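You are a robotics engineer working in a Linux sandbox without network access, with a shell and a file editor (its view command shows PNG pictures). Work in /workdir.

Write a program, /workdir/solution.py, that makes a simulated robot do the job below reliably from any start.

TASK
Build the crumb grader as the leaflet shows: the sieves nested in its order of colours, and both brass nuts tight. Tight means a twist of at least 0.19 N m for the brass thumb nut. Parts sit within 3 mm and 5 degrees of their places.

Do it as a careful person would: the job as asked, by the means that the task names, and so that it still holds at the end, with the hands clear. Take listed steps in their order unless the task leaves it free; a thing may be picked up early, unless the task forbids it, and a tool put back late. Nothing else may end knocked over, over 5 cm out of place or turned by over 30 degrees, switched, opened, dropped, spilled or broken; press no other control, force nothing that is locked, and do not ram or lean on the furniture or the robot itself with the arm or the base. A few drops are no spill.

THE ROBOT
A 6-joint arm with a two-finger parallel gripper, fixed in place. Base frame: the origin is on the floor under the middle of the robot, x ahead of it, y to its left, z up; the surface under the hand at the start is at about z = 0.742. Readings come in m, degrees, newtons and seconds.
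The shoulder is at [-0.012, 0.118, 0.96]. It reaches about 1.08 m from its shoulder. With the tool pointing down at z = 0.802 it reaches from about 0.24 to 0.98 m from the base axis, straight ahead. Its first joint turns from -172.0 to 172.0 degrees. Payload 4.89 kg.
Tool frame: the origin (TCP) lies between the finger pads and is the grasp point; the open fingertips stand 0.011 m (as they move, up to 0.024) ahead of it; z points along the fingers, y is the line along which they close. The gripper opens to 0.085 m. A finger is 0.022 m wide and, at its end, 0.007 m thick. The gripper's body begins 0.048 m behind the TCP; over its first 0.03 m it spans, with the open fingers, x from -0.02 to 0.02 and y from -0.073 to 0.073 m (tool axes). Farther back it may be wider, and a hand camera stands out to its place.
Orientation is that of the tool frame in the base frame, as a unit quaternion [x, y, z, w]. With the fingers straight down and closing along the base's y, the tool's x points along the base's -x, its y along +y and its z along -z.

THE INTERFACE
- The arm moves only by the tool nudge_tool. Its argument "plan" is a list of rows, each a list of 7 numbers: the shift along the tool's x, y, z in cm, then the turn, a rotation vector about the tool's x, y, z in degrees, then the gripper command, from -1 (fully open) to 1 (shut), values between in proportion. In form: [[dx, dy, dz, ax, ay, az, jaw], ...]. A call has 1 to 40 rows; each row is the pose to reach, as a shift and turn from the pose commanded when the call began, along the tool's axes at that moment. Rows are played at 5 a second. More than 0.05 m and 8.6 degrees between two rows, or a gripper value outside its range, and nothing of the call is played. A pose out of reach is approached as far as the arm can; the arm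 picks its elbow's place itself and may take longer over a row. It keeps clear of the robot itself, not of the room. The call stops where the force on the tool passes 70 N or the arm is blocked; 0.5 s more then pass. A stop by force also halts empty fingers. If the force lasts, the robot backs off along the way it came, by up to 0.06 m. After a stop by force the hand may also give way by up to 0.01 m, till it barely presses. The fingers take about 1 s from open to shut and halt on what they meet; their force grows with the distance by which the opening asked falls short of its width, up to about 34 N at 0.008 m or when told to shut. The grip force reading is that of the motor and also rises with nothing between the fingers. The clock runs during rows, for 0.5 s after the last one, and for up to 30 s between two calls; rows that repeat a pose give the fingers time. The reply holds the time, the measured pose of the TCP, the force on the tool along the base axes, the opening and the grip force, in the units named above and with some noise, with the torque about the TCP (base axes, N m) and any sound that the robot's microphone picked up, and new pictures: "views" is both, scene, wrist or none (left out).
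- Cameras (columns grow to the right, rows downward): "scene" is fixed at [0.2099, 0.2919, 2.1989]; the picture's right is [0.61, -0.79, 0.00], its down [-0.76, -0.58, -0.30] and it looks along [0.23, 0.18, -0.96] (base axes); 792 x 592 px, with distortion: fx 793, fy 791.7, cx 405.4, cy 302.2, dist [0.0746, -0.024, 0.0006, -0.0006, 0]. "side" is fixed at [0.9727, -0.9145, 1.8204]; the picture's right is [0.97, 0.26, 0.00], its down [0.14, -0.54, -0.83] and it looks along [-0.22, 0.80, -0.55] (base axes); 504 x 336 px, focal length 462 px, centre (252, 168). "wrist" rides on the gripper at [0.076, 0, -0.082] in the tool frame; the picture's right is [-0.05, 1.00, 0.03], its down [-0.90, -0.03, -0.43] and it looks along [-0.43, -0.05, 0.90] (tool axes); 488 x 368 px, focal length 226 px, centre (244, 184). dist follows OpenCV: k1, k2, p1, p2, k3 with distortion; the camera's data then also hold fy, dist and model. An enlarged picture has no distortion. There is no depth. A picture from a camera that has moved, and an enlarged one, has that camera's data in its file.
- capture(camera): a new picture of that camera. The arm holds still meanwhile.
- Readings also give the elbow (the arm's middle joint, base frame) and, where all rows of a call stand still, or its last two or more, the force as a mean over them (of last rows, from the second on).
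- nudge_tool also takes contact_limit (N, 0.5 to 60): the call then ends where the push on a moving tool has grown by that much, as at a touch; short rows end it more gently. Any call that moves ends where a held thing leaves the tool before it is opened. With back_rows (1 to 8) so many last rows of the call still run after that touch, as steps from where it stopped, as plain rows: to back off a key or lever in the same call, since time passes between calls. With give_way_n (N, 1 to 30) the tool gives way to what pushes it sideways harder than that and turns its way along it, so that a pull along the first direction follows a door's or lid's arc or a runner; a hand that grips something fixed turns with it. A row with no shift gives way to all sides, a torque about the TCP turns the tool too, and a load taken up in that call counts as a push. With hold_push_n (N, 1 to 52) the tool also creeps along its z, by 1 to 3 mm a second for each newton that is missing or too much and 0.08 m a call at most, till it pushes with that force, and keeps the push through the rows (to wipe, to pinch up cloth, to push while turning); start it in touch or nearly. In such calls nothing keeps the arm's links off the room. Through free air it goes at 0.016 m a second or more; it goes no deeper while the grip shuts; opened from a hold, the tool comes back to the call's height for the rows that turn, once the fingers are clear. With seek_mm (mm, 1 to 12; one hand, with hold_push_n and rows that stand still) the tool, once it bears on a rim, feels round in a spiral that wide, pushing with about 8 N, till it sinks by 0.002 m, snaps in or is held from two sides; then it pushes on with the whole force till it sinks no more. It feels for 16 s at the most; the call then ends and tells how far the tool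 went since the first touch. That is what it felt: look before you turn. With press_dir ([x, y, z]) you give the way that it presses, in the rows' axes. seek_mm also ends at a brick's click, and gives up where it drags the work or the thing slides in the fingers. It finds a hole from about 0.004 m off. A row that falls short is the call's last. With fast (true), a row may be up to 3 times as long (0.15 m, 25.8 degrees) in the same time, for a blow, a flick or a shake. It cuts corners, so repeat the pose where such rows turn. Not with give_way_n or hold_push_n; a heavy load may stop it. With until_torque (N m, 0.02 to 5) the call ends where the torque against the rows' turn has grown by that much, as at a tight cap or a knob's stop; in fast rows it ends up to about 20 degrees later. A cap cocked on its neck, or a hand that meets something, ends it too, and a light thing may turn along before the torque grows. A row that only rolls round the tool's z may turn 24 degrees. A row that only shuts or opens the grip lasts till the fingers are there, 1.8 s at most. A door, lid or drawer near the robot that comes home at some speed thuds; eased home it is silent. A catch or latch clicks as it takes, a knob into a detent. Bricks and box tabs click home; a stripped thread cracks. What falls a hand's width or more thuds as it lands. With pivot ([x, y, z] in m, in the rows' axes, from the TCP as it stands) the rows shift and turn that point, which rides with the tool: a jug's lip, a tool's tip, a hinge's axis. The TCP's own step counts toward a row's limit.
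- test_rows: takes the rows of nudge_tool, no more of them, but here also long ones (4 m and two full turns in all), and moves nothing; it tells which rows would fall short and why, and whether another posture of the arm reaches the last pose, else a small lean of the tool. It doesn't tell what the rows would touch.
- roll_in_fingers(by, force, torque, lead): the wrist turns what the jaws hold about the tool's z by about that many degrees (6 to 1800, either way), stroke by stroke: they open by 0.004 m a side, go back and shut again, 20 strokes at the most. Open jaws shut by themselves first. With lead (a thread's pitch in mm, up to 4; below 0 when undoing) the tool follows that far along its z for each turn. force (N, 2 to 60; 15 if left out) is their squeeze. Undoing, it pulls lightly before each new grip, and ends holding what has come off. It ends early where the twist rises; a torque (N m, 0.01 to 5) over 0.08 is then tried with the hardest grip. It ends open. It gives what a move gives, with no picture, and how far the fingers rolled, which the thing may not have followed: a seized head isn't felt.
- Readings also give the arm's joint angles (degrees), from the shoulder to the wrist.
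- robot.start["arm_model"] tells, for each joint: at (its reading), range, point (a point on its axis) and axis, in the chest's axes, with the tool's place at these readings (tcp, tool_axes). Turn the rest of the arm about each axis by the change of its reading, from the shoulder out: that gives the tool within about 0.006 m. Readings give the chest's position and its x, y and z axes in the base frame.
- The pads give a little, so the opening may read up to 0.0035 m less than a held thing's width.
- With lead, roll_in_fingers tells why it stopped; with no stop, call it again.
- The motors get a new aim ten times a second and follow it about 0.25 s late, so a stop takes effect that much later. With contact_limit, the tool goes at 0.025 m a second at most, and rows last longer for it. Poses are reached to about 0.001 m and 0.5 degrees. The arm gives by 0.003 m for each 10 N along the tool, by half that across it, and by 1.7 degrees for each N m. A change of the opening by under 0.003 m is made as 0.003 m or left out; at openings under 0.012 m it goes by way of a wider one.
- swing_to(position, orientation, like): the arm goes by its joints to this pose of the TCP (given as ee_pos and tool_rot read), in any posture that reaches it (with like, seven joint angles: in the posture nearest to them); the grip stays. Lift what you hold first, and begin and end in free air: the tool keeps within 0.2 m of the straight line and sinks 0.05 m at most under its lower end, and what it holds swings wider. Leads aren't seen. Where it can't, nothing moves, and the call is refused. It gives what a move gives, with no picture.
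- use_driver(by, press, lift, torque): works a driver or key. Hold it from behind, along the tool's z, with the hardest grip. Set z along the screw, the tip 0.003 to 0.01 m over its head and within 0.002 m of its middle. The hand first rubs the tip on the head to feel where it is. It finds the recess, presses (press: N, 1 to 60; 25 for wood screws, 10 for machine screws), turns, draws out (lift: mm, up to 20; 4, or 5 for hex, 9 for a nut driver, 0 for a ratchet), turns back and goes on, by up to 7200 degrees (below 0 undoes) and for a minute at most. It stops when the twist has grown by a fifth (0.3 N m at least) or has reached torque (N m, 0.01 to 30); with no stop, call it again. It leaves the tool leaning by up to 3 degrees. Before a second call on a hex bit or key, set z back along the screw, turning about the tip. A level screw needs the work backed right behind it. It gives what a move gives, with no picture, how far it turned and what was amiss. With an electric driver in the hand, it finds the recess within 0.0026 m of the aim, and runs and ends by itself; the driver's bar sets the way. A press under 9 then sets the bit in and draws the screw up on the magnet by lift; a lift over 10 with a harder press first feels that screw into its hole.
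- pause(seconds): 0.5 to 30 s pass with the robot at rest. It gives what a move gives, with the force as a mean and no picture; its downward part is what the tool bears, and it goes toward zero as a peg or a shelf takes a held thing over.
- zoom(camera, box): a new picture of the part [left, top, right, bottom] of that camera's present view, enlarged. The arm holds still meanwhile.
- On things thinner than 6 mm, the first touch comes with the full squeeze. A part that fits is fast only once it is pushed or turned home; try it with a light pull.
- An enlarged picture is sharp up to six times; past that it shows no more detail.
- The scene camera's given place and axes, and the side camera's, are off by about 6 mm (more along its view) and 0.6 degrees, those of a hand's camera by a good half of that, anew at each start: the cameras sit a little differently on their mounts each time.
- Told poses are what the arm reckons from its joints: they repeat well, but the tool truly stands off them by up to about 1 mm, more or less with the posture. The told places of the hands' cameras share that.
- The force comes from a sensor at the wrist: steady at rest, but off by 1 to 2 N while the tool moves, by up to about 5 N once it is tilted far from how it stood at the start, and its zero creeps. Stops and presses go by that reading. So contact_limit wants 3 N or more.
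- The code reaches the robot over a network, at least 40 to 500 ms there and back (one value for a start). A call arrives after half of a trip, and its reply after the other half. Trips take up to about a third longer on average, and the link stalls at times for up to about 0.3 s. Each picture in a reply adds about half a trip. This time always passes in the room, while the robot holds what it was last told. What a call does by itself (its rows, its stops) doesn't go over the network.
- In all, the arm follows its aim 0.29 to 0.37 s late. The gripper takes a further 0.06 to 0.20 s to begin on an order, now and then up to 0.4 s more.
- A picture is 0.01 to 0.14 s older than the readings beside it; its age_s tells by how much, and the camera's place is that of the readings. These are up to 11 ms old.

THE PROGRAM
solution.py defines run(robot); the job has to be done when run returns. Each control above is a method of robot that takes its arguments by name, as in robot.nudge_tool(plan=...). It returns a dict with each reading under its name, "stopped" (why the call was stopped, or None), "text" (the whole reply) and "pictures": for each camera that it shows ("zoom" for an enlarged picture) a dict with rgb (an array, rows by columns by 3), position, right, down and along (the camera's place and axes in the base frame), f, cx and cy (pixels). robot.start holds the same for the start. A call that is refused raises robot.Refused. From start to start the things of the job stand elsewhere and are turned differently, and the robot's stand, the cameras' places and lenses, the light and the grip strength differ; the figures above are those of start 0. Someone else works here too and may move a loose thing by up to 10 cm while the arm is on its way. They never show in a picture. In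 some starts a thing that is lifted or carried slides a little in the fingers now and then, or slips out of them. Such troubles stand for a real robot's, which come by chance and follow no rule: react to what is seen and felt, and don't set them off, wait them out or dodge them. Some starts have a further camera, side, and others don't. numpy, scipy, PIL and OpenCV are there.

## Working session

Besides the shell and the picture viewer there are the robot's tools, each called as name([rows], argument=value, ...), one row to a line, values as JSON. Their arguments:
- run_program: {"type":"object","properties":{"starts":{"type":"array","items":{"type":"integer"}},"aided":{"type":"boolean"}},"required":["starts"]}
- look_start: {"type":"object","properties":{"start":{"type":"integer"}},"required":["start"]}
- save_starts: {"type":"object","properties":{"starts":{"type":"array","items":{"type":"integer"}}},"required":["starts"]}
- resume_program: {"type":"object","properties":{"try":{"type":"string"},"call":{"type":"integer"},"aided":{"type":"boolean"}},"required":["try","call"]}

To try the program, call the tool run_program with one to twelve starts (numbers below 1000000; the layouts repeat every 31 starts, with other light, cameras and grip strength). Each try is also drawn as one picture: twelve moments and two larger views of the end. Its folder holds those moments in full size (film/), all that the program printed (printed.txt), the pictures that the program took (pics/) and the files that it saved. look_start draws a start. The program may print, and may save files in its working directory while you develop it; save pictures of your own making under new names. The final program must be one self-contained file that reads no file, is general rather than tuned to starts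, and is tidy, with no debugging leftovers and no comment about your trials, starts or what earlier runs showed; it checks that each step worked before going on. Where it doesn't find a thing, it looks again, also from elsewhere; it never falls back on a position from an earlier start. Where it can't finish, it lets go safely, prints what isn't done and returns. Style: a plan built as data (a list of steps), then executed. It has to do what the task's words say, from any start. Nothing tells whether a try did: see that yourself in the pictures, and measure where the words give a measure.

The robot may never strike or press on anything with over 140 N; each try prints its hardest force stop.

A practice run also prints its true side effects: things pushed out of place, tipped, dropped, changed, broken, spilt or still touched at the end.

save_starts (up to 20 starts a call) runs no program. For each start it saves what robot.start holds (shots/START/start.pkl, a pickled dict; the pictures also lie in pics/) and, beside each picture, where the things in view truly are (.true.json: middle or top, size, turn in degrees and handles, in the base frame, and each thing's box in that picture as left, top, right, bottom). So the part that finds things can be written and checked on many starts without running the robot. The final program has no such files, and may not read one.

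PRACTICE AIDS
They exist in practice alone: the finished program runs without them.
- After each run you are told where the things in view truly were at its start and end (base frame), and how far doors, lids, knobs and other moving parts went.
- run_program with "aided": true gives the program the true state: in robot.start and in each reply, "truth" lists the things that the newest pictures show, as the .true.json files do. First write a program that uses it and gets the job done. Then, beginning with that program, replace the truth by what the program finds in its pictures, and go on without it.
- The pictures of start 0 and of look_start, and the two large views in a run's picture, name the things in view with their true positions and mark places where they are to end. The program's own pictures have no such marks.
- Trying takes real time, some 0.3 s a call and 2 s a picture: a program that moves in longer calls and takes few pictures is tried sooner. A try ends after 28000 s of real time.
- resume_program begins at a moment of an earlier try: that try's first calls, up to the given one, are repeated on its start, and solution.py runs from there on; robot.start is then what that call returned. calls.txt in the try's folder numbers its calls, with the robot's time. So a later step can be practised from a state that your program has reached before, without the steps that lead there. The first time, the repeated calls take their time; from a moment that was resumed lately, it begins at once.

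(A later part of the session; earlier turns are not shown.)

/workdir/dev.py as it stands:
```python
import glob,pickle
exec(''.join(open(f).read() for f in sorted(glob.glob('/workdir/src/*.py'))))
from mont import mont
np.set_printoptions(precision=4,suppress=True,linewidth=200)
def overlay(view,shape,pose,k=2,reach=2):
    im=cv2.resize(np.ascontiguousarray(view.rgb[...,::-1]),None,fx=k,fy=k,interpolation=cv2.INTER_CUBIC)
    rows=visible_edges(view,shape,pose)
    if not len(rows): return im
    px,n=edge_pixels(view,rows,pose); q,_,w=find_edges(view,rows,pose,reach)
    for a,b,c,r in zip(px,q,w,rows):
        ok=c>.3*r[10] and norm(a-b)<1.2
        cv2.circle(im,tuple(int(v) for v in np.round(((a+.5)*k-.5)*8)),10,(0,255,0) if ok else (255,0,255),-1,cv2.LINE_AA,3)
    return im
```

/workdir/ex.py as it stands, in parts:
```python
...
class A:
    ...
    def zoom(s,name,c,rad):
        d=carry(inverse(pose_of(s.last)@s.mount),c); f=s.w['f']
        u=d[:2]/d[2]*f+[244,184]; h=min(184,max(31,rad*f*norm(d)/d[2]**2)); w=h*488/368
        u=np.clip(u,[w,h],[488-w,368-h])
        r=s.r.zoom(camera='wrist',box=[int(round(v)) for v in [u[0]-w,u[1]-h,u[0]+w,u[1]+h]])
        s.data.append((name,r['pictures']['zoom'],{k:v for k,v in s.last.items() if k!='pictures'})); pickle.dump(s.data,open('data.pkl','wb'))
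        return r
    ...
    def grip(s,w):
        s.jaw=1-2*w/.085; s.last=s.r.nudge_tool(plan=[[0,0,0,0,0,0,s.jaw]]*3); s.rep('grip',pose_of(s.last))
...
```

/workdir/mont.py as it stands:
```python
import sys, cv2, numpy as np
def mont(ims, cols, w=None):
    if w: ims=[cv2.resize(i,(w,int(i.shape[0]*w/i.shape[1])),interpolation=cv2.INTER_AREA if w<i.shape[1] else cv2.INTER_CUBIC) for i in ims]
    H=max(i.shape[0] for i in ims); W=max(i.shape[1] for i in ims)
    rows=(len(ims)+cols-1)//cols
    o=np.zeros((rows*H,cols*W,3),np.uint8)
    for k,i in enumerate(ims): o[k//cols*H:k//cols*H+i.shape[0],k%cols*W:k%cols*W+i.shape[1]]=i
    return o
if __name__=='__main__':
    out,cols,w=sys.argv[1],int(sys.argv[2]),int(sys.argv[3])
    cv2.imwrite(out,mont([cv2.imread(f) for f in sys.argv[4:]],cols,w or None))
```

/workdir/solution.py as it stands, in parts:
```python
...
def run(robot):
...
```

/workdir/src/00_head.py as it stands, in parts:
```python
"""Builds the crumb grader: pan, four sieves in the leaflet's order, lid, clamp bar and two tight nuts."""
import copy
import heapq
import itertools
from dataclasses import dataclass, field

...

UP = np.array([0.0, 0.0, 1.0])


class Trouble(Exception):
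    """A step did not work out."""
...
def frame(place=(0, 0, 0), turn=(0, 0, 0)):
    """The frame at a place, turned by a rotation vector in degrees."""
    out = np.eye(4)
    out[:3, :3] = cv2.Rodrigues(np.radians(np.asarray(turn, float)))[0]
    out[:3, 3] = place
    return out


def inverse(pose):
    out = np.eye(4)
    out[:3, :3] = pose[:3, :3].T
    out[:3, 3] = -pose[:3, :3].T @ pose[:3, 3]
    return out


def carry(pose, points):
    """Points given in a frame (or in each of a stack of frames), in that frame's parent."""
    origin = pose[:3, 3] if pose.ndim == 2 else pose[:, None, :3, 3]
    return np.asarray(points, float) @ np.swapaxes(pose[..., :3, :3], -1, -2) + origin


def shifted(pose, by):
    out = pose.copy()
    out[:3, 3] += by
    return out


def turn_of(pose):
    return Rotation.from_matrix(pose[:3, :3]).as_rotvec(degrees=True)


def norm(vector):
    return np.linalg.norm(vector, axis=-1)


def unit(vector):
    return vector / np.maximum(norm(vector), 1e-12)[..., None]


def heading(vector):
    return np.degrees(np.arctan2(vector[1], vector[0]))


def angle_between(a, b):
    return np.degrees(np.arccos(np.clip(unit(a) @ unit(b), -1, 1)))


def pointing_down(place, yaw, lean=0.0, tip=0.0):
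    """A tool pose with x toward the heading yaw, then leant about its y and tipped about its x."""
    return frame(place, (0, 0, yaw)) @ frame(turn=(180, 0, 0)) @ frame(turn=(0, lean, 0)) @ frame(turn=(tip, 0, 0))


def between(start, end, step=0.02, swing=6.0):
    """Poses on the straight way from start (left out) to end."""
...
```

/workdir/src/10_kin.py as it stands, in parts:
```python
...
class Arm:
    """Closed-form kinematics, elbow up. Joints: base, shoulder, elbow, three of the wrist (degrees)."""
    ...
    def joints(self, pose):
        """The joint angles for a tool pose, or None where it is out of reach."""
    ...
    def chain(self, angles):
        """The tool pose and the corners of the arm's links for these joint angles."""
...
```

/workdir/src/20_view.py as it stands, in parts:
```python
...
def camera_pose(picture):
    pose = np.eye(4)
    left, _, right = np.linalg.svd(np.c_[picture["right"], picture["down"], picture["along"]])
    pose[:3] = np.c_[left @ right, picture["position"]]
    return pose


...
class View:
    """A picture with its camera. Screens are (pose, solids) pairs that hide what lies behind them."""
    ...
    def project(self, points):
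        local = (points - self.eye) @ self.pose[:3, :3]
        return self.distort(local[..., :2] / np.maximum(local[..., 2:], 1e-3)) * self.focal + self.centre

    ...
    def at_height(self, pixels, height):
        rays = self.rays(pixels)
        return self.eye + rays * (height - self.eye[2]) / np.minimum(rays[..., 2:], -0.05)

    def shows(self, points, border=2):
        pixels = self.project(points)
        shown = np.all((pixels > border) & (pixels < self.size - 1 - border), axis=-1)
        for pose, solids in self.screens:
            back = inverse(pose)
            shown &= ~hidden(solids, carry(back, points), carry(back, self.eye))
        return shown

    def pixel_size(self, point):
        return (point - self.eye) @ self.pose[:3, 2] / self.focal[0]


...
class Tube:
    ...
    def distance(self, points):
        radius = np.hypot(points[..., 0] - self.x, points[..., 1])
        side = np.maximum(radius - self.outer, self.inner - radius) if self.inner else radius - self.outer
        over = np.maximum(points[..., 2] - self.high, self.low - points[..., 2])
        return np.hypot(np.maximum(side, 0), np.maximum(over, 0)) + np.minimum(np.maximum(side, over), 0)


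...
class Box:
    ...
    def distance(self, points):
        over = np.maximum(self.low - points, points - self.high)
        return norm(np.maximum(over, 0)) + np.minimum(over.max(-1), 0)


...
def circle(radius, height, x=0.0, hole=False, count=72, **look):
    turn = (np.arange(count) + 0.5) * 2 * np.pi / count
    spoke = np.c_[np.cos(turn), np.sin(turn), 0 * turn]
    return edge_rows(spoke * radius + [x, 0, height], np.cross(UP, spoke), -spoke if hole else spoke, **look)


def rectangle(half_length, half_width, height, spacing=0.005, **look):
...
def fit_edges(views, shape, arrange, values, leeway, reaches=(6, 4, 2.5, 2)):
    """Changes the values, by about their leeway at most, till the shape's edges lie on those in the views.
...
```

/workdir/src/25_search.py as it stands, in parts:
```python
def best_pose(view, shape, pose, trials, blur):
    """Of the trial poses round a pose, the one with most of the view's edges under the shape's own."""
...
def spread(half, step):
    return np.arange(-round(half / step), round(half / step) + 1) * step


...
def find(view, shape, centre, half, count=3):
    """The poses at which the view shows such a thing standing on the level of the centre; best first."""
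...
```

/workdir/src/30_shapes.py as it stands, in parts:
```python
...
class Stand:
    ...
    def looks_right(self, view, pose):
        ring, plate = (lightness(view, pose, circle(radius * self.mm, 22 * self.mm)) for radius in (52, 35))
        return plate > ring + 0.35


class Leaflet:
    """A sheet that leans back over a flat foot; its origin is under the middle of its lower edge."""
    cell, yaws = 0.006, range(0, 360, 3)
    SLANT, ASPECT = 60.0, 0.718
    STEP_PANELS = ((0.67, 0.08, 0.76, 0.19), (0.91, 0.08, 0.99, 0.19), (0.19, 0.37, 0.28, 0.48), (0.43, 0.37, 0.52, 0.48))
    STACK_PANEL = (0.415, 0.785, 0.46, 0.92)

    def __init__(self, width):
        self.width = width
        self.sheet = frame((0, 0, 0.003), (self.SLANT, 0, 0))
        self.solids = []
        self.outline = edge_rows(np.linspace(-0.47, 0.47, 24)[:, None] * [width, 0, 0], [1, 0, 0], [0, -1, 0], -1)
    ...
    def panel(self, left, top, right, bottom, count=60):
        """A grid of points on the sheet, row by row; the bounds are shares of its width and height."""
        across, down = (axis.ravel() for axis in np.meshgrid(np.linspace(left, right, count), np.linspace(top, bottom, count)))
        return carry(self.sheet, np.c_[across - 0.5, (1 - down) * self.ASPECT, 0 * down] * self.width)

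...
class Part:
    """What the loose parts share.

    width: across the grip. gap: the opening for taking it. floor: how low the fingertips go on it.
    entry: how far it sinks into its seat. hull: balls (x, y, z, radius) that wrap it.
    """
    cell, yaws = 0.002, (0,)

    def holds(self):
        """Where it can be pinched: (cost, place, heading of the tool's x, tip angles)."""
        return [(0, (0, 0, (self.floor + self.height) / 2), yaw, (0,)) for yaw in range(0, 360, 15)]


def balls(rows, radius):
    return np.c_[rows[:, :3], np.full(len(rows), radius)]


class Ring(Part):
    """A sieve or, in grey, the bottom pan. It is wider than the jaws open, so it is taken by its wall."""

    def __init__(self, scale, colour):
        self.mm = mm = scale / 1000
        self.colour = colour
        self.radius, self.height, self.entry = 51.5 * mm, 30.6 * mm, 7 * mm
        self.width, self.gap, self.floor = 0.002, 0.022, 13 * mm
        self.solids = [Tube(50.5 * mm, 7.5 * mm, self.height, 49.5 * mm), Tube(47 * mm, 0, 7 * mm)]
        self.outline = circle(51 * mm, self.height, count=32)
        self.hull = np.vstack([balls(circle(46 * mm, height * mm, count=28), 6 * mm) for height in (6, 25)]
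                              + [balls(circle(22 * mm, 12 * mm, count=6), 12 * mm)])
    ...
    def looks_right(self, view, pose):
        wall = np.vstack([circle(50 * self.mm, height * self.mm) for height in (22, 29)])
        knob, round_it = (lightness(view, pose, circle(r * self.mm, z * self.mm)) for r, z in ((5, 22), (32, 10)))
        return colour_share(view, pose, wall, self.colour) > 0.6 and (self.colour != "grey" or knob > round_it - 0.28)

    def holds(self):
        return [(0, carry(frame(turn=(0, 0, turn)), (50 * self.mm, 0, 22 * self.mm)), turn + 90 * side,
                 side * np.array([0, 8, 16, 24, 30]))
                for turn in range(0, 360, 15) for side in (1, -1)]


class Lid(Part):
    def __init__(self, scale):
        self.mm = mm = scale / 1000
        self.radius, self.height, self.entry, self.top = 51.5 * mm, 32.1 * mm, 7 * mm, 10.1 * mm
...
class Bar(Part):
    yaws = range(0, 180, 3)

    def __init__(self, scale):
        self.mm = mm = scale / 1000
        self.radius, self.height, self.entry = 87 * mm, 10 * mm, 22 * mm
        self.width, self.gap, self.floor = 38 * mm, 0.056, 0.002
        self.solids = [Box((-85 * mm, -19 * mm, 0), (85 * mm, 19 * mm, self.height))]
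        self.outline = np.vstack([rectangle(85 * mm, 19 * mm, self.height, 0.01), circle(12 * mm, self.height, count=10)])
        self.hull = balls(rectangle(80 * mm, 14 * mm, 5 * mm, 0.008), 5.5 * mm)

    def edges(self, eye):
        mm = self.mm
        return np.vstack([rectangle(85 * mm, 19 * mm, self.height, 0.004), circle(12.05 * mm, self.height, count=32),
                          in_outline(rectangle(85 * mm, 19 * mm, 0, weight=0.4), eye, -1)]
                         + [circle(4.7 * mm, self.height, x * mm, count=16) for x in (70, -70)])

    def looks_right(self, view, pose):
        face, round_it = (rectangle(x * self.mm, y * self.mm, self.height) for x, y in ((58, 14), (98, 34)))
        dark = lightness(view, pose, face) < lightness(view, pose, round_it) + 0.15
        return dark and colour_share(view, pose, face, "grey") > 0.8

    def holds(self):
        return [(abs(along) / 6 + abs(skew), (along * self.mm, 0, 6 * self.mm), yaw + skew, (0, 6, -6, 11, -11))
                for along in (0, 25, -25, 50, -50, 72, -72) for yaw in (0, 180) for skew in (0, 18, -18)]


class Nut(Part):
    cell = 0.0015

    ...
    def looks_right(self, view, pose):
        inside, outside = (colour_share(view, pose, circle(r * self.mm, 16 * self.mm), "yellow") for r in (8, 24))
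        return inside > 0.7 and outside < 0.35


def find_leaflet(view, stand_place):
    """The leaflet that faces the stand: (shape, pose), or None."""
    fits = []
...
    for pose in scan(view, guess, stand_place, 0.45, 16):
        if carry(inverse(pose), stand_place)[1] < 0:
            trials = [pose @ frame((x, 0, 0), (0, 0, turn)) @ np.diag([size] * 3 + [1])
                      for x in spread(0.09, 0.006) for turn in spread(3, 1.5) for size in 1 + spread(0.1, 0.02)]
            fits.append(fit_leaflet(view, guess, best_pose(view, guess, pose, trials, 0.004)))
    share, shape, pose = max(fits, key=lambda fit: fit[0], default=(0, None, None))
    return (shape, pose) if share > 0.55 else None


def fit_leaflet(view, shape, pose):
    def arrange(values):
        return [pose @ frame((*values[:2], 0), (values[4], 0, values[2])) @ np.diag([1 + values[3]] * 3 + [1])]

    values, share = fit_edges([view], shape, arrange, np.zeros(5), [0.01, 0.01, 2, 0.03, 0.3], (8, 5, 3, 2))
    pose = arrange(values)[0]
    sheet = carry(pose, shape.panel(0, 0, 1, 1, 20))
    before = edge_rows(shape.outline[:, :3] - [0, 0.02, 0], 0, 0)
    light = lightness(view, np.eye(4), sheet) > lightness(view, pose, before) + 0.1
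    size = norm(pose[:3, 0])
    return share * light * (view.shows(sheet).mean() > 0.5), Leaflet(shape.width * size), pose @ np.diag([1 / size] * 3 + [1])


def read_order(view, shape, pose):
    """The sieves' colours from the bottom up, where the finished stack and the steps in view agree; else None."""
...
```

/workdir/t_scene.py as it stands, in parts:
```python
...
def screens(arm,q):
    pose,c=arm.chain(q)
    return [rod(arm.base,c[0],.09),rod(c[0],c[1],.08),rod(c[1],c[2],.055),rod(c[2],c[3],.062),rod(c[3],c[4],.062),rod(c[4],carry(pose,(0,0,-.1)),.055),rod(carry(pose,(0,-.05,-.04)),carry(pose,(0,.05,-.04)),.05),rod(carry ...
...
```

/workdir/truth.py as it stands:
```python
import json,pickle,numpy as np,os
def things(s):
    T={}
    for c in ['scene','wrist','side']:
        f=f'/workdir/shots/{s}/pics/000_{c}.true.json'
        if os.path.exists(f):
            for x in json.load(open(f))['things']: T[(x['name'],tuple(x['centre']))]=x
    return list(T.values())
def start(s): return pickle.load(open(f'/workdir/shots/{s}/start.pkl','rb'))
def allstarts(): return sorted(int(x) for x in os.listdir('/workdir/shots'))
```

View /workdir/v/a.png

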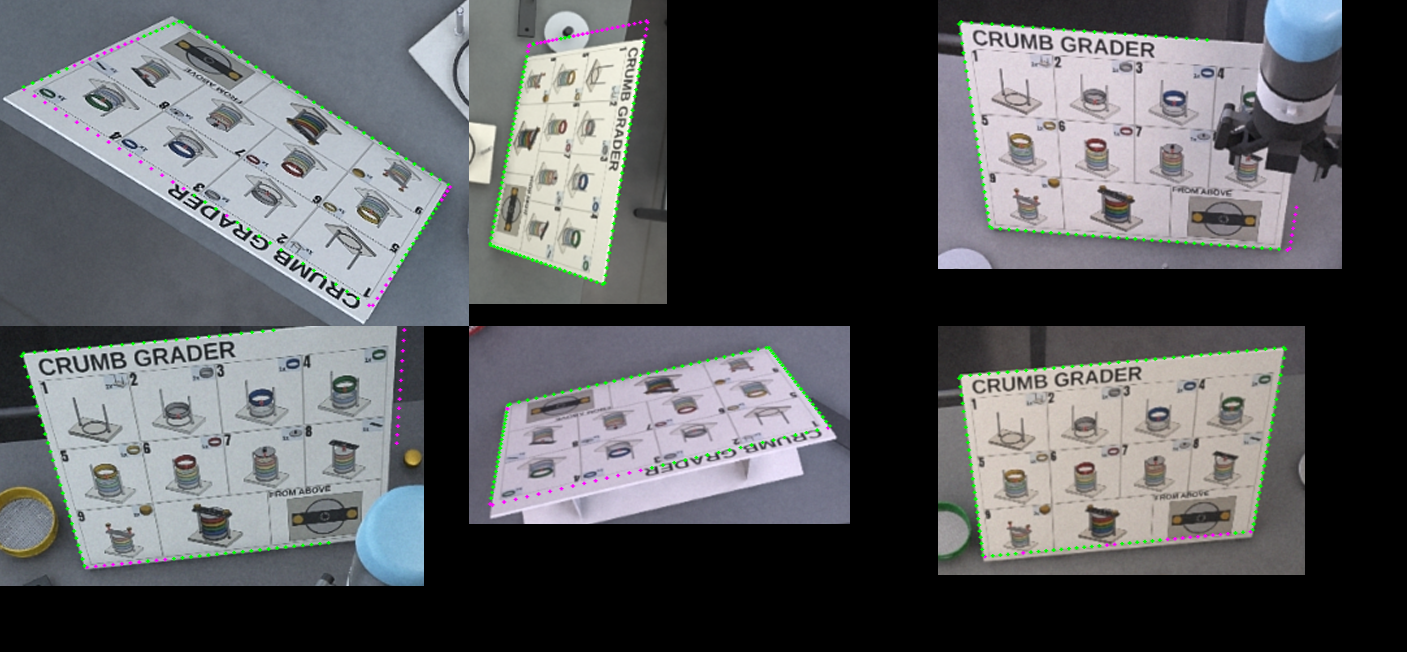

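```bash
cd /workdir; python3 - <<'E'
s=open('src/30_shapes.py').read()
s=s.replace('62.0, 0.707','60.0, 0.718')
s=s.replace('''    fits = []
    guess = Leaflet(0.42)
''','''    fits = []
    guess, view = Leaflet(0.42), copy.copy(view)
    print_size = 1 + 2 * int(0.005 / view.pixel_size(stand_place) + 0.5)
    view.tone = cv2.morphologyEx(view.tone, cv2.MORPH_CLOSE, np.ones((print_size, print_size)))
''')
open('src/30_shapes.py','w').write(s)
s=open('src/00_head.py').read()
s=s.replace('import heapq','import copy\nimport heapq')
open('src/00_head.py','w').write(s)
E
cat > t_leaf.py <<'E'
from dev import *
from truth import *
exec(open('t_scene.py').read().split('for s in')[0].split('import sys,time')[1])
R=[]
for s in allstarts():
    d=start(s); T=things(s); arm=Arm(d); v=View(d['pictures']['scene'],screens(arm,np.delete(d['joint angles'],2)))
    st=[t for t in T if t['name']=='sieve stand'][0]; z0=st['foot_top_z'][0]; sp=np.r_[st['centre'][:2],z0]
    L=find_leaflet(v,sp)
    if not L: print(s,'none'); continue
    sh,pose=L; v.tone=cv2.morphologyEx(v.tone, cv2.MORPH_CLOSE, np.ones((7,7)))
    ar=lambda x:[pose@frame((*x[:2],0),(x[4],0,x[2]))@sh.sheet@np.diag([1+x[3],(1+x[3])*(1+x[5]),1,1])@inverse(sh.sheet)]
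    x,share=fit_edges([v],sh,ar,np.zeros(6),[.02,.02,2,.05,5,.05],(6,4,3,2))
    lt=[x for k in allstarts() if k%31==s%31 for x in things(k) if 'leaf' in x['name']]
    R.append([x[4],x[5]]); print(s,'%.2f %.2f'%(fit_leaflet(v,*L)[0],share),''.join(c[0] for c in read_order(v,*L) or '-'),'%.3f'%(sh.width-lt[0]['size'][0]) if lt else '',end=' | ')
print(np.median(R,0),np.std(R,0))
E
python3 t_leaf.py
```

```text
0 1.00 1.00 bgyr  | 1 1.00 1.00 bgyr 0.005 | 2 0.93 0.92 -  | 3 none
4 1.00 1.00 bgyr 0.003 | 5 0.92 0.92 bgyr  | 6 1.00 1.00 bgyr  | 7 0.89 0.89 bgyr  | 8 0.93 0.93 bgyr  | 9 1.00 1.00 bgyr  | 10 0.92 0.93 bgyr 0.009 | 11 1.00 1.00 - 0.002 | 12 0.71 0.71 bgyr  | 13 1.00 1.00 bgyr  | 14 1.00 1.00 bgyr  | 15 0.92 0.93 bgyr  | 16 1.00 1.00 bgyr  | 17 1.00 1.00 bgyr  | 18 0.99 0.99 bgyr  | 19 0.97 0.97 bgyr -0.003 | 20 1.00 1.00 bgyr  | 21 1.00 1.00 bgyr  | 22 0.99 0.99 bgyr  | 23 1.00 1.00 bgyr  | 24 1.00 1.00 bgyr 0.006 | 25 1.00 1.00 bgyr  | 26 0.99 1.00 bgyr 0.005 | 27 0.99 1.00 - 0.002 | 28 1.00 1.00 bgyr 0.003 | 29 1.00 1.00 bgyr  | 30 0.98 0.98 -  | 31 1.00 1.00 bgyr  | 32 1.00 1.00 bgyr -0.001 | 33 1.00 1.00 bgyr  | 34 0.99 1.00 bgyr 0.004 | 35 0.96 0.96 - 0.004 | 36 1.00 1.00 bgyr  | 37 1.00 1.00 bgyr  | 38 0.92 0.92 bgyr  | 39 0.89 0.89 bgyr  | 1000 1.00 1.00 bgyr  | 2001 1.00 1.00 bgyr  | 3002 1.00 1.00 bgyr -0.001 | 4003 1.00 1.00 - 0.004 | 5004 1.00 1.00 bgyr  | 60005 1.00 1.00 bgyr  | 70006 0.88 0.88 bgyr  | 80007 0.87 0.87 bgyr 0.005 | 90008 0.95 0.95 -  | 100009 1.00 1.00 bgyr -0.001 | 123456 1.00 1.00 bgyr  | 200010 1.00 1.00 bgyr  | 300011 1.00 1.00 bgyr 0.004 | 400012 1.00 1.00 bgyr 0.003 | 500013 1.00 1.00 bgyr  | 600014 1.00 1.00 bgyr  | 700015 0.84 0.85 - 0.011 | 800016 1.00 1.00 bgyr  | 900017 1.00 1.00 bgyr  | 999998 1.00 1.00 bgyr  | [0.2914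 0.0042] [0.475  0.0097]
```

```bash
cd /workdir; sed -i 's/60.0, 0.718/60.1, 0.72/; s/scan(view, guess, stand_place, 0.45, 16)/scan(view, guess, stand_place, 0.55, 24)/' src/30_shapes.py
cat > src/40_hand.py <<'E'
# ---------------------------------------------------------------- the robot

WIDE_OPEN = 0.085


def fingertip(opening):
    """How far the fingertips stand ahead of the TCP."""
    return np.sqrt(0.057 ** 2 - (opening / 2 - 0.005) ** 2) - 0.0325


def finger_balls(opening):
    tip, side = fingertip(opening), opening / 2
    one = [(x, side + 0.0035, tip - 0.004, 0.0045) for x in (-0.007, 0, 0.007)]
    one += [(x, side + 0.0065, tip - back, 0.007) for x in (-0.005, 0.005) for back in (0.013, 0.023, 0.033)]
    return np.vstack([one, np.array(one) * [1, -1, 1, 1]])


def gripper_balls(opening):
    tip, side = fingertip(opening), opening / 2
    knuckle = np.linspace((0, side + 0.022, tip - 0.05, 0.014), (0, 0.052 + side / 4, -0.06 - side / 2, 0.014), 3)
    one = np.vstack([knuckle, (0, side + 0.008, tip - 0.047, 0.015), (0, 0.018, -0.074, 0.026)])
    middle = [(0, 0, z, 0.043) for z in (-0.12, -0.15, -0.18, -0.21, -0.27)]
    extras = [(0.084, 0, -0.096, 0.024), (0.055, 0, -0.11, 0.012), (-0.044, 0, -0.095, 0.022), (-0.044, 0, -0.113, 0.022)]
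    return np.vstack([one, one * [1, -1, 1, 1], middle, extras])


def zoom_box(view, points):
    """The part of a view, of the view's own proportions, that holds the points."""
    pixels = np.clip(view.project(points), 0, view.size)
    half = view.size / 2 * np.clip(np.max(np.ptp(pixels, axis=0) / view.size), 1 / 6, 1)
    middle = np.clip((pixels.min(0) + pixels.max(0)) / 2, half, view.size - half)
    return [int(round(value)) for value in (*(middle - half), *(middle + half))]


class Hand:
    """Moves the tool and takes pictures. Its poses are corrected by the calibration."""

    def __init__(self, robot):
        self.robot, self.reading = robot, robot.start
        self.arm = Arm(robot.start)
        self.jaw = -1.0
        self.joint_error, self.wrist_error, self.scene_error = np.zeros(6), np.eye(4), np.eye(4)
        self.mount = inverse(self.told) @ camera_pose(robot.start["pictures"]["wrist"])

    @property
    def told(self):
        return frame(self.reading["ee_pos"], Rotation.from_quat(self.reading["tool_rot"]).as_rotvec(degrees=True))

    @property
    def angles(self):
        return np.delete(self.reading["joint angles"], 2)

    @property
    def pose(self):
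        return self.correction(self.angles, self.joint_error) @ self.told

    @property
    def opening(self):
        return self.reading["opening"]

    def correction(self, angles, joint_error):
        return self.arm.chain(angles + joint_error)[0] @ inverse(self.arm.chain(angles)[0])

    def play(self, poses, rest=2, **options):
        """Goes through the poses; returns why it stopped early, or None."""
        aims, angles = [], self.angles
        for pose in poses + poses[-1:] * rest:
            solved = self.arm.joints(pose)
            angles = angles if solved is None else solved
            aims.append(inverse(self.correction(angles, self.joint_error)) @ pose)
        origin = self.told
        for batch in np.array_split(np.array(aims), -(-len(aims) // 40)):
            changes = inverse(origin) @ batch
            rows = [[float(value) for value in (*100 * change[:3, 3], *turn_of(change), self.jaw)] for change in changes]
            self.reading = self.robot.nudge_tool(plan=rows, **options)
            if self.reading["stopped"]:
                break
            origin = batch[-1]
        return self.reading["stopped"]

    def move(self, pose, step=0.015):
        """A straight move through free air."""
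        stopped = self.play(between(self.pose, pose, step))
        if stopped:
            raise Trouble(stopped)

    def feel(self, pose, force, step=0.004):
        """A straight move that ends at a touch; returns how far it fell short."""
        self.play(between(self.pose, pose, step), rest=1, contact_limit=force)
        return norm(self.pose[:3, 3] - pose[:3, 3])

    def settle(self, pose):
        """Goes to a pose as exactly as the arm can."""
        self.move(pose)
        for _ in range(6):
            miss = inverse(self.pose) @ pose
            shift, turn = miss[:3, 3], turn_of(miss)
            if norm(shift[:2]) < 0.0006 and abs(shift[2]) < 0.001 and abs(turn).max() < 0.4:
                break
            self.move(self.pose @ frame(0.6 * shift, 0.6 * turn))

    def open_to(self, opening):
        self.jaw = float(1 - 2 * min(opening, WIDE_OPEN) / WIDE_OPEN)
        self.reading = self.robot.nudge_tool(plan=[[0, 0, 0, 0, 0, 0, self.jaw]] * 3)

    def fingers_screen(self):
        tip, side = fingertip(self.opening) + 0.001, self.opening / 2 - 0.0003
        solids = [Box((-0.021, -0.075, -0.1), (0.021, 0.075, -0.047))]
        for half, reach, ahead in ((0.012, 0.01, tip), (0.009, 0.016, tip - 0.006), (0.02, 0.045, tip - 0.036)):
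            solids += [Box((-half, side, -0.06), (half, side + reach, ahead)),
                       Box((-half, -side - reach, -0.06), (half, -side, ahead))]
        return self.pose, solids

    def arm_screens(self):
        pose, corners = self.arm.chain(self.angles)
        corners = [self.arm.base, *corners, carry(pose, (0, 0, -0.1))]
        links = [rod(*link) for link in zip(corners, corners[1:], (0.09, 0.08, 0.058, 0.064, 0.064, 0.058))]
        return links + [rod(*carry(pose, [(0, -0.04, -0.04), (0, 0.04, -0.04)]), 0.065),
                        rod(*carry(pose, [(-0.03, 0, -0.1), (0.08, 0, -0.1)]), 0.035)]

    def picture(self, camera, pose, points):
        if points is None:
            return self.robot.capture(camera=camera)["pictures"][camera]
        whole = View(self.robot.start["pictures"][camera])
        whole.pose = pose
        return self.robot.zoom(camera=camera, box=zoom_box(whole, points))["pictures"]["zoom"]

    def wrist_view(self, points=None):
        """A view from the hand, enlarged round the points if any are given."""
        view = View(self.picture("wrist", self.pose @ self.mount @ self.wrist_error, points), [self.fingers_screen()])
        view.pose = self.correction(self.angles, self.joint_error) @ view.pose @ self.wrist_error
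        return view

    def scene_view(self, points=None):
        pose = camera_pose(self.robot.start["pictures"]["scene"]) @ self.scene_error
        view = View(self.picture("scene", pose, points), self.arm_screens())
        view.pose = pose
        return view

    def looking_at(self, point, distance, roll, lean=0.0, aside=14.0):
        """The pose that has a point so far ahead of the hand's camera, clear of the fingers in its picture."""
        pose = pointing_down((0, 0, 0), heading(point - self.arm.base) + 169 - roll, lean)
        sight = self.mount[:3, 3] + distance * np.array([-np.sin(np.radians(aside)), 0, np.cos(np.radians(aside))])
        return shifted(pose, point - carry(pose, sight))


E
cat > src/50_route.py <<'E'
# ---------------------------------------------------------------- keeping clear of things

class Space:
    """The free room for the arm, with the jaws at one opening and a load (balls in the tool frame) in them.

    Bodies are (pose, solids, doubt): the doubt is how far a body may stand off its pose.
    """
    MARGIN = 0.012

    def __init__(self, arm, table, bodies, opening, load=None):
        self.arm, self.table, self.loaded = arm, table, load is not None
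        self.bodies = [(inverse(pose), solids, doubt) for pose, solids, doubt in bodies]
        self.balls = np.vstack([gripper_balls(opening), finger_balls(opening)] + [load] * self.loaded)
        links = [np.linspace(0.06, 0.07, 8), np.full(3, 0.07), np.r_[0.07, np.full(12, 0.048), 0.062],
                 [0.062, 0.05, 0.05, 0.062], [0.062, 0.05, 0.058]]
        self.link_steps = [len(radii) for radii in links]
        self.radii = np.concatenate(links + [self.balls[:, 3]])
        self.off_table = sum(self.link_steps) + len(gripper_balls(opening))

    def clearance(self, postures):
        """For each set of joint angles, the least gap to a body or (fingers and load apart) to the table."""
        poses, corners = (np.array(values) for values in zip(*map(self.arm.chain, postures)))
        shoulder = self.arm.base + self.arm.shoulder_side * unit(corners[:, 0] - corners[:, 1])
        corners = [shoulder, *corners.swapaxes(0, 1)]
        links = [np.linspace(*link, axis=1) for link in zip(corners, corners[1:], self.link_steps)]
        centres = np.concatenate(links + [carry(poses, self.balls[:, :3])], axis=1)
        gaps = np.full(centres.shape[:2], 1.0)
        gaps[:, :self.off_table] = centres[:, :self.off_table, 2] - self.table
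        for back, solids, doubt in self.bodies:
            local = carry(back, centres)
            for solid in solids:
                gaps = np.minimum(gaps, solid.distance(local) - doubt)
        return (gaps - self.radii).min(1)

    def room_at(self, *poses):
        """The least clearance at these poses; -1 if one is out of reach."""
        postures = [self.arm.joints(pose) for pose in poses]
        return -1.0 if any(angles is None for angles in postures) else self.clearance(postures).min()

    def leg(self, start, end, step):
        """Postures from start to end on which the TCP swings round the base and its height changes evenly."""
        ends = np.array([self.arm.chain(angles)[0][:3, 3] for angles in (start, end)]) - self.arm.base
        radii, bearings = norm(ends[:, :2]), np.arctan2(ends[:, 1], ends[:, 0])
        change = end - start
        length = np.hypot(norm(ends[1] - ends[0]), 0.5 * radii.max() * np.ptp(bearings))
        turn = norm([change[0] - change[5], change[1] + change[2] - change[3], change[4], 0.7 * change[0]])
        postures = []
        for share in np.linspace(0, 1, 2 + int(max(length / step, turn / 7))):
            angles = start + share * change
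            radius, bearing, height = (first + share * (last - first) for first, last in (radii, bearings, ends[:, 2]))
            pose = self.arm.chain(angles)[0]
            pose[:3, 3] = self.arm.base + [radius * np.cos(bearing), radius * np.sin(bearing), height]
            solved = self.arm.joints(pose)
            postures.append(angles if solved is None else solved)
        return postures

    def stations(self, start, end):
        """Postures at which a route may turn: over its ends, round them and drawn in toward the base."""
        poses = []
        heights = start[2, 3], end[2, 3]
        for pose in (start, end):
            inward = (self.arm.base - pose[:3, 3]) * [1, 1, 0]
            upright = pointing_down(pose[:3, 3], heading(pose[:3, 0]))
            for height in (*heights, pose[2, 3] + 0.05, *(self.table + np.array([0.14, 0.23, 0.36]))):
                rise = max(height - pose[2, 3], 0) * UP
                poses += [shifted(pose, rise + way * unit(inward)) for way in (0, 0.07, 0.18)]
                poses += [shifted(upright, rise + inward - radius * unit(inward)) for radius in (0.4, 0.6)]
            for turn, height in itertools.product(range(0, 360, 30), heights):
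                poses.append(shifted(pose, carry(frame(turn=(0, 0, turn)), (0.15, 0, height - pose[2, 3]))))
        postures = [angles for angles in map(self.arm.joints, poses) if angles is not None]
        return list(np.unique(np.round(postures, 2), axis=0))

    def route(self, start, goal):
        """Poses for the shortest clear way from a posture to a pose. A load is kept low."""
        end = self.arm.joints(goal)
        if end is None:
            raise Trouble("that place is out of reach")
        stations = self.stations(self.arm.chain(start)[0], goal)
        nodes = [start, end] + [angles for angles, gap in zip(stations, self.clearance(stations)) if gap > 0.003]
        needed = np.minimum(self.clearance(nodes) - 0.002, self.MARGIN)
        places = np.array([self.arm.chain(angles)[0][:3, 3] for angles in nodes])
        queue, reached = [(0.0, 0.0, [0])], set()
        while queue:
            _, cost, way = heapq.heappop(queue)
            here = way[-1]
            if here in reached or (here and self.clearance(self.leg(nodes[way[-2]], nodes[here], 0.012)).min()
                                   < needed[way[-2:]].min()):
                continue
            if here == 1:
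                return self.poses_along([nodes[index] for index in way])
            reached.add(here)
            for there in set(range(len(nodes))) - reached:
                height = (places[here, 2] + places[there, 2]) / 2 - self.table
                total = cost + 0.02 + (norm(places[there] - places[here]) * (1 + 8 * height * self.loaded)
                                       + 20 * (self.MARGIN - needed[there]) * (there != 1))
                heapq.heappush(queue, (total + norm(places[1] - places[there]), total, way + [there]))
        raise Trouble("there is no clear way")

    def poses_along(self, stations):
        step = 0.025 if self.loaded else 0.04
        poses = [self.arm.chain(stations[0])[0]]
        for start, end in zip(stations, stations[1:]):
            for angles in self.leg(start, end, step)[1:] + [end]:
                poses += between(poses[-1], self.arm.chain(angles)[0], 0.046, 8.0)
        return poses[1:]


E
cat > src/60_job.py <<'E'
# ---------------------------------------------------------------- the job

@dataclass(eq=False)
class Thing:
    name: str
    shape: object
    pose: np.ndarray = None
    doubt: float = 0.006
    seat: np.ndarray = None
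    seated: bool = False

    @property
    def place(self):
        return self.pose[:3, 3]


def bounds(shape, pose, slack):
    """Points round a part, for framing it in a picture."""
    return np.vstack([carry(pose, shape.hull[:, :3]) + (slack + 0.006) * way for way in np.vstack([np.eye(3), -np.eye(3)])])


def grasps(shape, pose):
    """Every (cost, tool pose) that pinches a part; upright ones cost least."""
    corners = [(x, y * (shape.width / 2 + 0.007), fingertip(shape.width)) for x in (-0.011, 0.011) for y in (-1, 1)]
    for cost, place, yaw, tips in shape.holds():
        for lean, tip in itertools.product((0, 8, -8, 15, -15, 22, -22, 29, -29, 36, -36, 43, -43, 50, -50), tips):
            tool = pointing_down((0, 0, 0), yaw, lean, tip)
            slant = np.hypot(lean, tip)
            tool[2, 3] = max(shape.floor - 0.0001 * slant, 0.0015) - carry(tool, corners)[:, 2].min()
            tool[:2, 3] = place[:2] - tool[:2, 2] * (place[2] - tool[2, 3]) / tool[2, 2]
            yield cost + slant + abs(lean) / 2 + 20 * (lean != 0), pose @ tool


def fit_loose(view, shape, pose, pivot, leeway, search):
    """Fits a part that may have shifted and turned (six values, in the pivot's frame): (pose, share)."""
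    local = inverse(pivot) @ pose

    def arrange(values):
        return [pivot @ frame(values[:3], values[3:]) @ local]

    best = fit_edges([view], shape, arrange, np.zeros(6), leeway)
    chance = np.random.default_rng(0)
    for scope in (0.4, 1, 1):
        if best[1] > 0.8:
            break
        values = np.zeros(6)
        for shrink, blur in ((1, 0.0016), (0.4, 0.001), (0.15, 0.0005)):
            trials = values + chance.uniform(-1, 1, (2000, 6)) * search * scope * shrink
            poses = [arrange(trial)[0] for trial in trials]
            chosen = best_pose(view, shape, arrange(values)[0], poses, blur)
            values = next(trial for trial, other in zip(trials, poses) if other is chosen)
        best = max(best, fit_edges([view], shape, arrange, values, leeway), key=lambda fit: fit[1])
    return arrange(best[0])[0], best[1]


class Job:
    def __init__(self, robot):
        self.hand = Hand(robot)
        self.table = TABLE_HEIGHT
        self.stand, self.leaflet = Thing("stand", Stand(0.96)), Thing("leaflet", None)
        self.parts, self.order = {}, []
        self.held = self.grip = None
        self.overview = []
        self.ground = []
        camera = View(robot.start["pictures"]["scene"])
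        self.middle = camera.at_height(camera.size / 2, self.table)

    # ------------------------------------------------------------ moving

    def bodies(self, *without):
        """What the arm has to keep clear of: (pose, solids, doubt)."""
        things = [thing for thing in (self.stand, *self.parts.values())
                  if thing.pose is not None and thing is not self.held and thing not in without]
        bodies = [(thing.pose, thing.shape.solids, thing.doubt) for thing in things]
        if self.leaflet.pose is None:
            return bodies + [(np.eye(4), [Box((-2, -2, 0), (2, 2, self.table + 0.3))], 0)]
        return bodies + [(*body, self.leaflet.doubt) for body in self.leaflet.shape.bodies(self.leaflet.pose)]

    def space(self, opening=None, without=None):
        load = None
        if self.held:
            load = np.c_[carry(self.grip, self.held.shape.hull[:, :3]), self.held.shape.hull[:, 3]]
        return Space(self.hand.arm, self.table, self.bodies(without), opening or self.hand.opening, load)

    def travel(self, pose):
        stopped = self.hand.play(self.space().route(self.hand.angles, pose))
        if stopped:
            raise Trouble(stopped)

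    def travel_to_any(self, poses):
        """Goes to the first of the poses that is free."""
        space = self.space()
        pose = next((pose for pose in poses if space.room_at(pose) > 0.008), None)
        if pose is not None:
            self.travel(pose)
        return pose is not None

    def look_down_on(self, point, distance):
        roll = self.hand.angles[5]
        rolls = sorted(range(-150, 151, 30), key=lambda other: abs(other - roll))
        return self.travel_to_any(self.hand.looking_at(point, distance + more, roll, lean)
                                  for lean in (0, -15, 15, -30, 30, -45) for more in (0, 0.06, 0.14) for roll in rolls)

    # ------------------------------------------------------------ looking

    def screened(self, view, *without):
        """The view, knowing what the other things hide in it."""
        view = copy.copy(view)
        if self.leaflet.pose is not None:
            view.screens = view.screens + self.leaflet.shape.bodies(self.leaflet.pose)[:1]
        things = [thing for thing in self.parts.values() if thing.seated] + [self.stand] * (self.stand.pose is not None)
        view.screens = view.screens + [(thing.pose, thing.shape.solids) for thing in things if thing not in without]
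        if self.held and self.held not in without:
            view.screens.append((self.hand.pose @ self.grip, self.held.shape.solids))
        return view

    def overviews(self):
        """Views of the whole table, each with the arm drawn in to another side."""
        hand = self.hand
        bearing = heading(self.middle - hand.arm.base)
        side = 1 if heading(hand.pose[:3, 3] - hand.arm.base) > bearing else -1
        for swing in (35 * side, -35 * side, 0):
            place = carry(frame(hand.arm.base * [1, 1, 0], (0, 0, bearing + 12 + swing)), (0.36, 0, self.table))
            if self.travel_to_any(pointing_down(place + height * UP, bearing + swing + 170) for height in (0.2, 0.35)):
                yield hand.scene_view()

    def hand_views(self, centre):
        """Wide views from the hand, over a place and ever farther round it."""
        places = [centre + [x, y, 0] for x in spread(0.5, 0.25) for y in spread(0.5, 0.25)]
        for place in sorted(places, key=lambda place: norm(place - centre)):
            if norm(place - self.middle) < 0.5 and self.look_down_on(place, 0.34):
                yield self.hand.wrist_view()

    def find_stand_and_leaflet(self):
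        hand = self.hand
        hand.move(shifted(hand.pose, max(self.table + 0.35 - hand.pose[2, 3], 0) * UP), 0.03)
        for view in itertools.chain(self.overviews(), self.hand_views(self.middle)):
            self.overview.append(view)
            if len(self.overview) == 1:
                continue
            stands = [(seen.shows(carry(pose, self.stand.shape.outline[:, :3])).mean(), pose) for seen in self.overview[-2:]
                      for pose in find(seen, self.stand.shape, self.middle, 0.55)[:1]]
            if stands and self.stand.pose is None:
                self.stand.pose, self.stand.doubt = max(stands, key=lambda stand: stand[0])[1], 0.015
            if self.stand.pose is not None and self.locate_leaflet(0.025):
                return
        raise Trouble("the stand and the leaflet were not both found")

    def locate_leaflet(self, doubt):
        fits = [fit for view in self.overview for fit in leaflet_fits(view, self.stand.place)]
        share, shape, pose = max(fits, key=lambda fit: fit[0], default=(0, None, None))
        if share > 0.45:
            self.leaflet = Thing("leaflet", shape, pose, doubt)
        return share > 0.45

    def stand_view(self, slack):
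        shape = self.stand.shape
        points = np.vstack([rectangle(95 * shape.mm + slack, 65 * shape.mm + slack, 0)]
                           + [circle(0.01 + slack, shape.height, x) for x in shape.posts])
        return self.hand.wrist_view(carry(self.stand.pose, points[:, :3]))

    def calibrate(self):
        """Sees the stand from all round, for its pose and scale and the errors of the joints and the cameras."""
        hand, stand, sights = self.hand, self.stand, []
        angles = [(0, 0), (0, -22), (-75, -18), (-160, 0), (-80, 12), (0, 12), (80, 12), (160, 0), (80, -15)]
        for roll, lean in angles * 3:
            if len(sights) < 8 and self.travel_to_any(hand.looking_at(stand.place, distance, roll, lean * share)
                                                      for share in (1, 0.5, 0) for distance in (0.32, 0.36, 0.4)):
                view = self.stand_view(0.01)
                poses = (find(view, stand.shape, stand.place, 0.13)
                         or find(hand.wrist_view(), stand.shape, stand.place, 0.2))
                if poses:
                    moved = norm(poses[0][:3, 3] - stand.place) > (0.014 if sights else 0.04)
                    sights = [] if moved else sights + [(view, hand.angles, poses[0])]
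                    stand.pose = poses[0]
                if len(sights) == 8 and not self.solve_calibration(sights):
                    sights = sights[4:]
        if len(sights) < 8:
            raise Trouble("the stand could not be measured")

    def solve_calibration(self, sights):
        hand, shape, guess = self.hand, self.stand.shape, self.stand.pose

        def unpack(values):
            pose = guess @ frame(values[:3], (0, 0, values[3]))
            return pose, 1 + values[4], frame(values[5:8], values[8:11]), np.r_[0, values[11:], 0]

        def arrange(values):
            pose, size, wrist_error, joint_error = unpack(values)
            return [view.pose @ inverse(hand.correction(angles, joint_error) @ view.pose @ wrist_error)
                    @ pose @ np.diag([size] * 3 + [1]) for view, angles, _ in sights]

        def centre_misses(values):
            centre = (0, 0, 20 * shape.mm)
            misses = [view.project(carry(pose, centre)) - view.project(carry(seen, centre))
                      for (view, _, seen), pose in zip(sights, arrange(values))]
            return np.r_[np.ravel(misses), values / leeway]

        leeway = np.array([0.02, 0.02, 0.02, 2, 0.04] + [0.002] * 3 + [0.3] * 3 + [0.04] * 4)
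        values = least_squares(centre_misses, np.zeros(15), x_scale=leeway).x
        values, share = fit_edges([sight[0] for sight in sights], shape, arrange, values, leeway, (8, 6, 4, 3, 2, 2))
        if share < 0.8:
            return False
        pose, size, hand.wrist_error, hand.joint_error = unpack(values)
        self.stand.shape, self.stand.pose, self.stand.doubt = Stand(1000 * shape.mm * size), pose, 0.0
        self.table = self.middle[2] = pose[2, 3]
        return True

    def find_parts(self):
        hand, stand = self.hand, self.stand
        fixed = [view for view in self.overview if np.allclose(view.pose, self.overview[0].pose)]
        seen = [pose for view in fixed for pose in find(view, stand.shape, stand.place, 0.03, 1)]
        if seen:
            was, should = (unit(carry(inverse(fixed[0].pose), place)) for place in (seen[0][:3, 3], stand.place))
            hand.scene_error = frame(turn=np.degrees(np.cross(was, should)))
            for view in fixed:
                view.pose = view.pose @ hand.scene_error
            self.locate_leaflet(0.008)
        scale = 1000 * stand.shape.mm
        shapes = {"pan": Ring(scale, "grey"), **{f"{colour} sieve": Ring(scale, colour) for colour in HUES},
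                  "lid": Lid(scale), "clamp bar": Bar(scale), "first nut": Nut(scale), "second nut": Nut(scale)}
        self.parts = {name: Thing(name, shape) for name, shape in shapes.items()}
        self.ground = [stand.place]
        for part in self.parts.values():
            any(self.spot(part, view, self.middle, 0.65, 0.006) for view in self.overview)

    def spot(self, part, view, centre, half, doubt):
        """Looks in a view for a part that lies on the table, and notes where it is."""
        others = [other for other in self.parts.values() if other is not part and other.pose is not None]
        for pose in find(self.screened(view), part.shape, np.r_[centre[:2], self.table], half, 3 + int(20 * half)):
            taken = [other for other in others if norm(other.place - pose[:3, 3]) < 0.012]
            if not taken and self.stand.shape.solids[0].distance(carry(inverse(self.stand.pose), pose[:3, 3])) > 0.005:
                part.pose, part.doubt = pose, doubt
                self.ground.append(part.place)
                return True
        return False

    def read_leaflet(self):
        hand, leaflet = self.hand, self.leaflet
        corners = carry(leaflet.pose, leaflet.shape.panel(0, 0, 1, 1, 2))

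        def views():
            yield hand.scene_view(corners)
            for _ in self.overviews():
                yield hand.scene_view(corners)
            for back in (0.0, 0.08, -0.08):
                place = carry(leaflet.pose, (0, -back, 0.33))
                if self.travel_to_any(pointing_down(place, heading(-leaflet.pose[:3, 1]), lean) for lean in (-25, -10, 0)):
                    yield hand.wrist_view(corners)

        self.order = next(filter(None, (read_order(view, leaflet.shape, leaflet.pose) for view in views())), None)
        if not self.order:
            raise Trouble("the leaflet could not be read")

    def search(self, part):
        """Finds a part that is not where it was expected."""
        centre = self.middle if part.pose is None else np.r_[part.place[:2], self.table]
        part.pose = None
        if self.spot(part, self.hand.wrist_view(), centre, 0.2, 0.003):
            return
        for view in itertools.chain(self.overviews(), self.hand_views(centre)):
            if self.spot(part, view, self.middle, 0.65, 0.006):
                return
        raise Trouble(f"the {part.name} is nowhere to be seen")

    # ------------------------------------------------------------ taking and putting

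    def best_grasp(self, part):
        hand, shape = self.hand, part.shape
        space, roll = self.space(shape.gap, part), hand.angles[5]
        best, least = None, np.inf
        for cost, pose in sorted(grasps(shape, part.pose), key=lambda grasp: grasp[0]):
            if cost > least:
                break
            angles = hand.arm.joints(shifted(pose, part.doubt * unit(pose[:3, 3] - hand.arm.base)))
            if angles is not None:
                room = space.room_at(pose, shifted(pose, LIFT * UP), *(pose @ frame((0, 0, -back)) for back in (0.02, 0.045)))
                cost += abs(angles[5]) / 60 + abs(angles[5] - roll) / 40 + 300 * max(0.025 - room, 0) + 8000 * max(0.004 - room, 0)
                if room > -0.002 and cost < least:
                    best, least = pose, cost
        if best is None:
            raise Trouble(f"the {part.name} can't be reached")
        return best

    def close_look(self, part):
        """Measures a part from just short of its grasp; False if it isn't there."""
        grasp = self.best_grasp(part)
        offset = carry(inverse(grasp), part.place)[0]
        if not self.travel_to_any(grasp @ frame((ahead, 0, -back)) for ahead in (offset - 0.02, 0) for back in (0.11, 0.08, 0.14)):
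            self.look_down_on(part.place, 0.2)
        return self.spot(part, self.hand.wrist_view(bounds(part.shape, part.pose, 0.012)), part.place, 0.025, 0.001)

    def measure_grip(self):
        """Sees how the held part lies in the fingers."""
        hand, shape = self.hand, self.held.shape
        pose, pinch = hand.pose @ self.grip, hand.pose @ frame((0, 0, fingertip(shape.width) - 0.007))
        if abs(hand.opening - shape.width) < 0.007:
            view = hand.wrist_view(bounds(shape, pose, 0.008))
            pose, share = fit_loose(view, shape, pose, pinch, shape.play / 5, shape.play)
            if share > 0.55 and shape.looks_right(view, pose):
                self.grip = inverse(hand.pose) @ pose
                return
        raise Trouble(f"the {self.held.name} is not in the fingers as it should be")

    def take(self, part):
        hand = self.hand
        hand.open_to(WIDE_OPEN)
        for _ in range(4):
            if part.pose is not None and self.close_look(part):
                break
            self.search(part)
        else:
            raise Trouble(f"the {part.name} could not be measured")
        grasp = self.best_grasp(part)
        hand.open_to(part.shape.gap)
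        near = grasp @ frame((0, 0, -0.035))
        self.travel(near)
        hand.settle(near)
        if hand.feel(grasp, 5) > 0.003:
            raise Trouble(f"the fingers met something on their way to the {part.name}")
        hand.settle(grasp)
        hand.open_to(0)
        self.held, self.grip = part, inverse(hand.pose) @ part.pose
        self.grip = part.shape.squared(self.grip)
        self.measure_grip()
        hand.move(shifted(hand.pose, LIFT * UP), 0.01)

    def placing(self, seats, height):
        """Of the poses for the held part, the one at which the arm is most at ease, from a height down; or None."""
        space, roll = self.space(), self.hand.angles[5]
        bare = Space(self.hand.arm, self.table, self.bodies(), self.held.shape.gap)
        best, least = None, np.inf
        for cost, seat in seats:
            tool = seat @ inverse(self.grip)
            angles = self.hand.arm.joints(tool)
            if angles is not None and cost < least:
                room = min(space.room_at(shifted(tool, height * UP)) + 0.01, bare.room_at(tool, tool @ frame((0, 0, -0.04))))
                cost += abs(angles[5] - roll) / 60 + abs(angles[5]) / 100 + 500 * max(0.02 - room, 0)
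                if room > 0.001 and cost < least:
                    best, least = seat, cost
        return best

    def let_go(self):
        hand, part = self.hand, self.held
        part.pose, self.held = hand.pose @ self.grip, None
        hand.open_to(part.shape.gap - 0.004)
        hand.move(hand.pose @ frame((0, 0, -0.04)), 0.01)

    def set_aside(self):
        """Stands the held part on a free patch of table where it can be taken upright."""
        hand, part = self.hand, self.held
        now = hand.pose @ self.grip
        known = cv2.convexHull(np.array(self.ground, np.float32)[:, :2].copy())
        places = np.array([self.middle + [x, y, 0] for x in spread(0.6, 0.02) for y in spread(0.6, 0.02)])
        reach = norm((places - hand.arm.base)[:, :2])
        outside = np.array([-cv2.pointPolygonTest(known, tuple(place[:2]), True) for place in places])
        free = np.min([solid.distance(carry(inverse(pose), places + 0.008 * UP)) - doubt
                       for pose, solids, doubt in self.bodies() for solid in solids], axis=0) - part.shape.radius
        costs = 30 * norm(places - now[:3, 3]) + 300 * np.maximum(0.045 - free, 0) + 100 * np.maximum(outside, 0)
        good = np.flatnonzero((reach > 0.42) & (reach < 0.87) & (outside < 0.04) & (free > 0.01))
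        seats = [(costs[index] + abs(turn) / 30, frame(places[index], (0, 0, heading(now[:3, 0]) + turn)))
                 for index in sorted(good, key=costs.__getitem__)[:150] for turn in (0, 25, -25)]
        seat = self.placing(seats, LIFT)
        if seat is None:
            raise Trouble(f"there is no room to put the {part.name} down")
        self.travel(shifted(seat @ inverse(self.grip), LIFT * UP))
        self.measure_grip()
        tool = seat @ inverse(self.grip)
        hand.move(shifted(tool, 0.01 * UP))
        hand.feel(shifted(tool, -0.002 * UP), 3, 0.0015)
        self.let_go()
        part.pose = seat

    def put(self, part):
        """Carries the held part to its seat and lowers it till it bears there. False if the grip won't do for that."""
        hand, shape = self.hand, part.shape
        turns = None
        for height in (0.03, 0.006, None):
            if not shape.held_well(self.grip):
                return False
            if turns is None:
                seat = self.placing([(0, self.stand.pose @ part.seat @ frame(turn=(0, 0, turn))) for turn in shape.turns],
                                    shape.entry + height)
                if seat is None:
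                    return False
                turns = inverse(self.stand.pose) @ seat
                self.travel(shifted(seat @ inverse(self.grip), (shape.entry + height) * UP))
            elif height:
                hand.move(shifted(self.stand.pose @ turns @ inverse(self.grip), (shape.entry + height) * UP))
            if height:
                self.measure_grip()
        tool = self.stand.pose @ turns @ inverse(self.grip)
        hand.settle(shifted(tool, (shape.entry + 0.003) * UP))
        hand.feel(shifted(tool, -0.004 * UP), 4, 0.0012)
        return True

    def fit(self, name, seat):
        part = self.parts[name]
        part.seat = seat
        for _ in range(4):
            self.take(part)
            if self.put(part):
                break
            self.set_aside()
        if "nut" in name:
            return
        self.let_go()
        part.seated, part.doubt = True, 0.0


E
python3 - <<'E'
s=open('/workdir/src/30_shapes.py').read()
s=s.replace('''def find_leaflet(view, stand_place):
    """The leaflet that faces the stand: (shape, pose), or None."""''','''def leaflet_fits(view, stand_place):
    """What may be a leaflet that faces the stand: (share of its outline that fits, shape, pose)."""''')
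s=s.replace('''    share, shape, pose = max(fits, key=lambda fit: fit[0], default=(0, None, None))
    return (shape, pose) if share > 0.55 else None
''','''    return fits
''')
s=s.replace("share * light * (view.shows(sheet).mean() > 0.5)","share * light * view.shows(sheet).mean()")
s=s.replace('''    entry: how far it sinks into its seat. hull: balls (x, y, z, radius) that wrap it.
    """
    cell, yaws = 0.002, (0,)
''','''    entry: how far it sinks into its seat. hull: balls (x, y, z, radius) that wrap it.
    turns: the headings that it may have in its seat. play: how far it may shift and turn in the fingers.
    """
    cell, yaws, turns = 0.002, (0,), range(0, 360, 10)
    play = np.array([0.008, 0.001, 0.008, 2, 20, 0.01])

    def squared(self, grip):
        """Its pose in the tool frame once the pads have shut on it and turned it flat against them."""
        return grip

    def held_well(self, grip):
        return angle_between(grip[:3, 2], -UP) < 17
''')
s=s.replace('''so it is taken by its wall."""
''','''so it is taken by its wall."""
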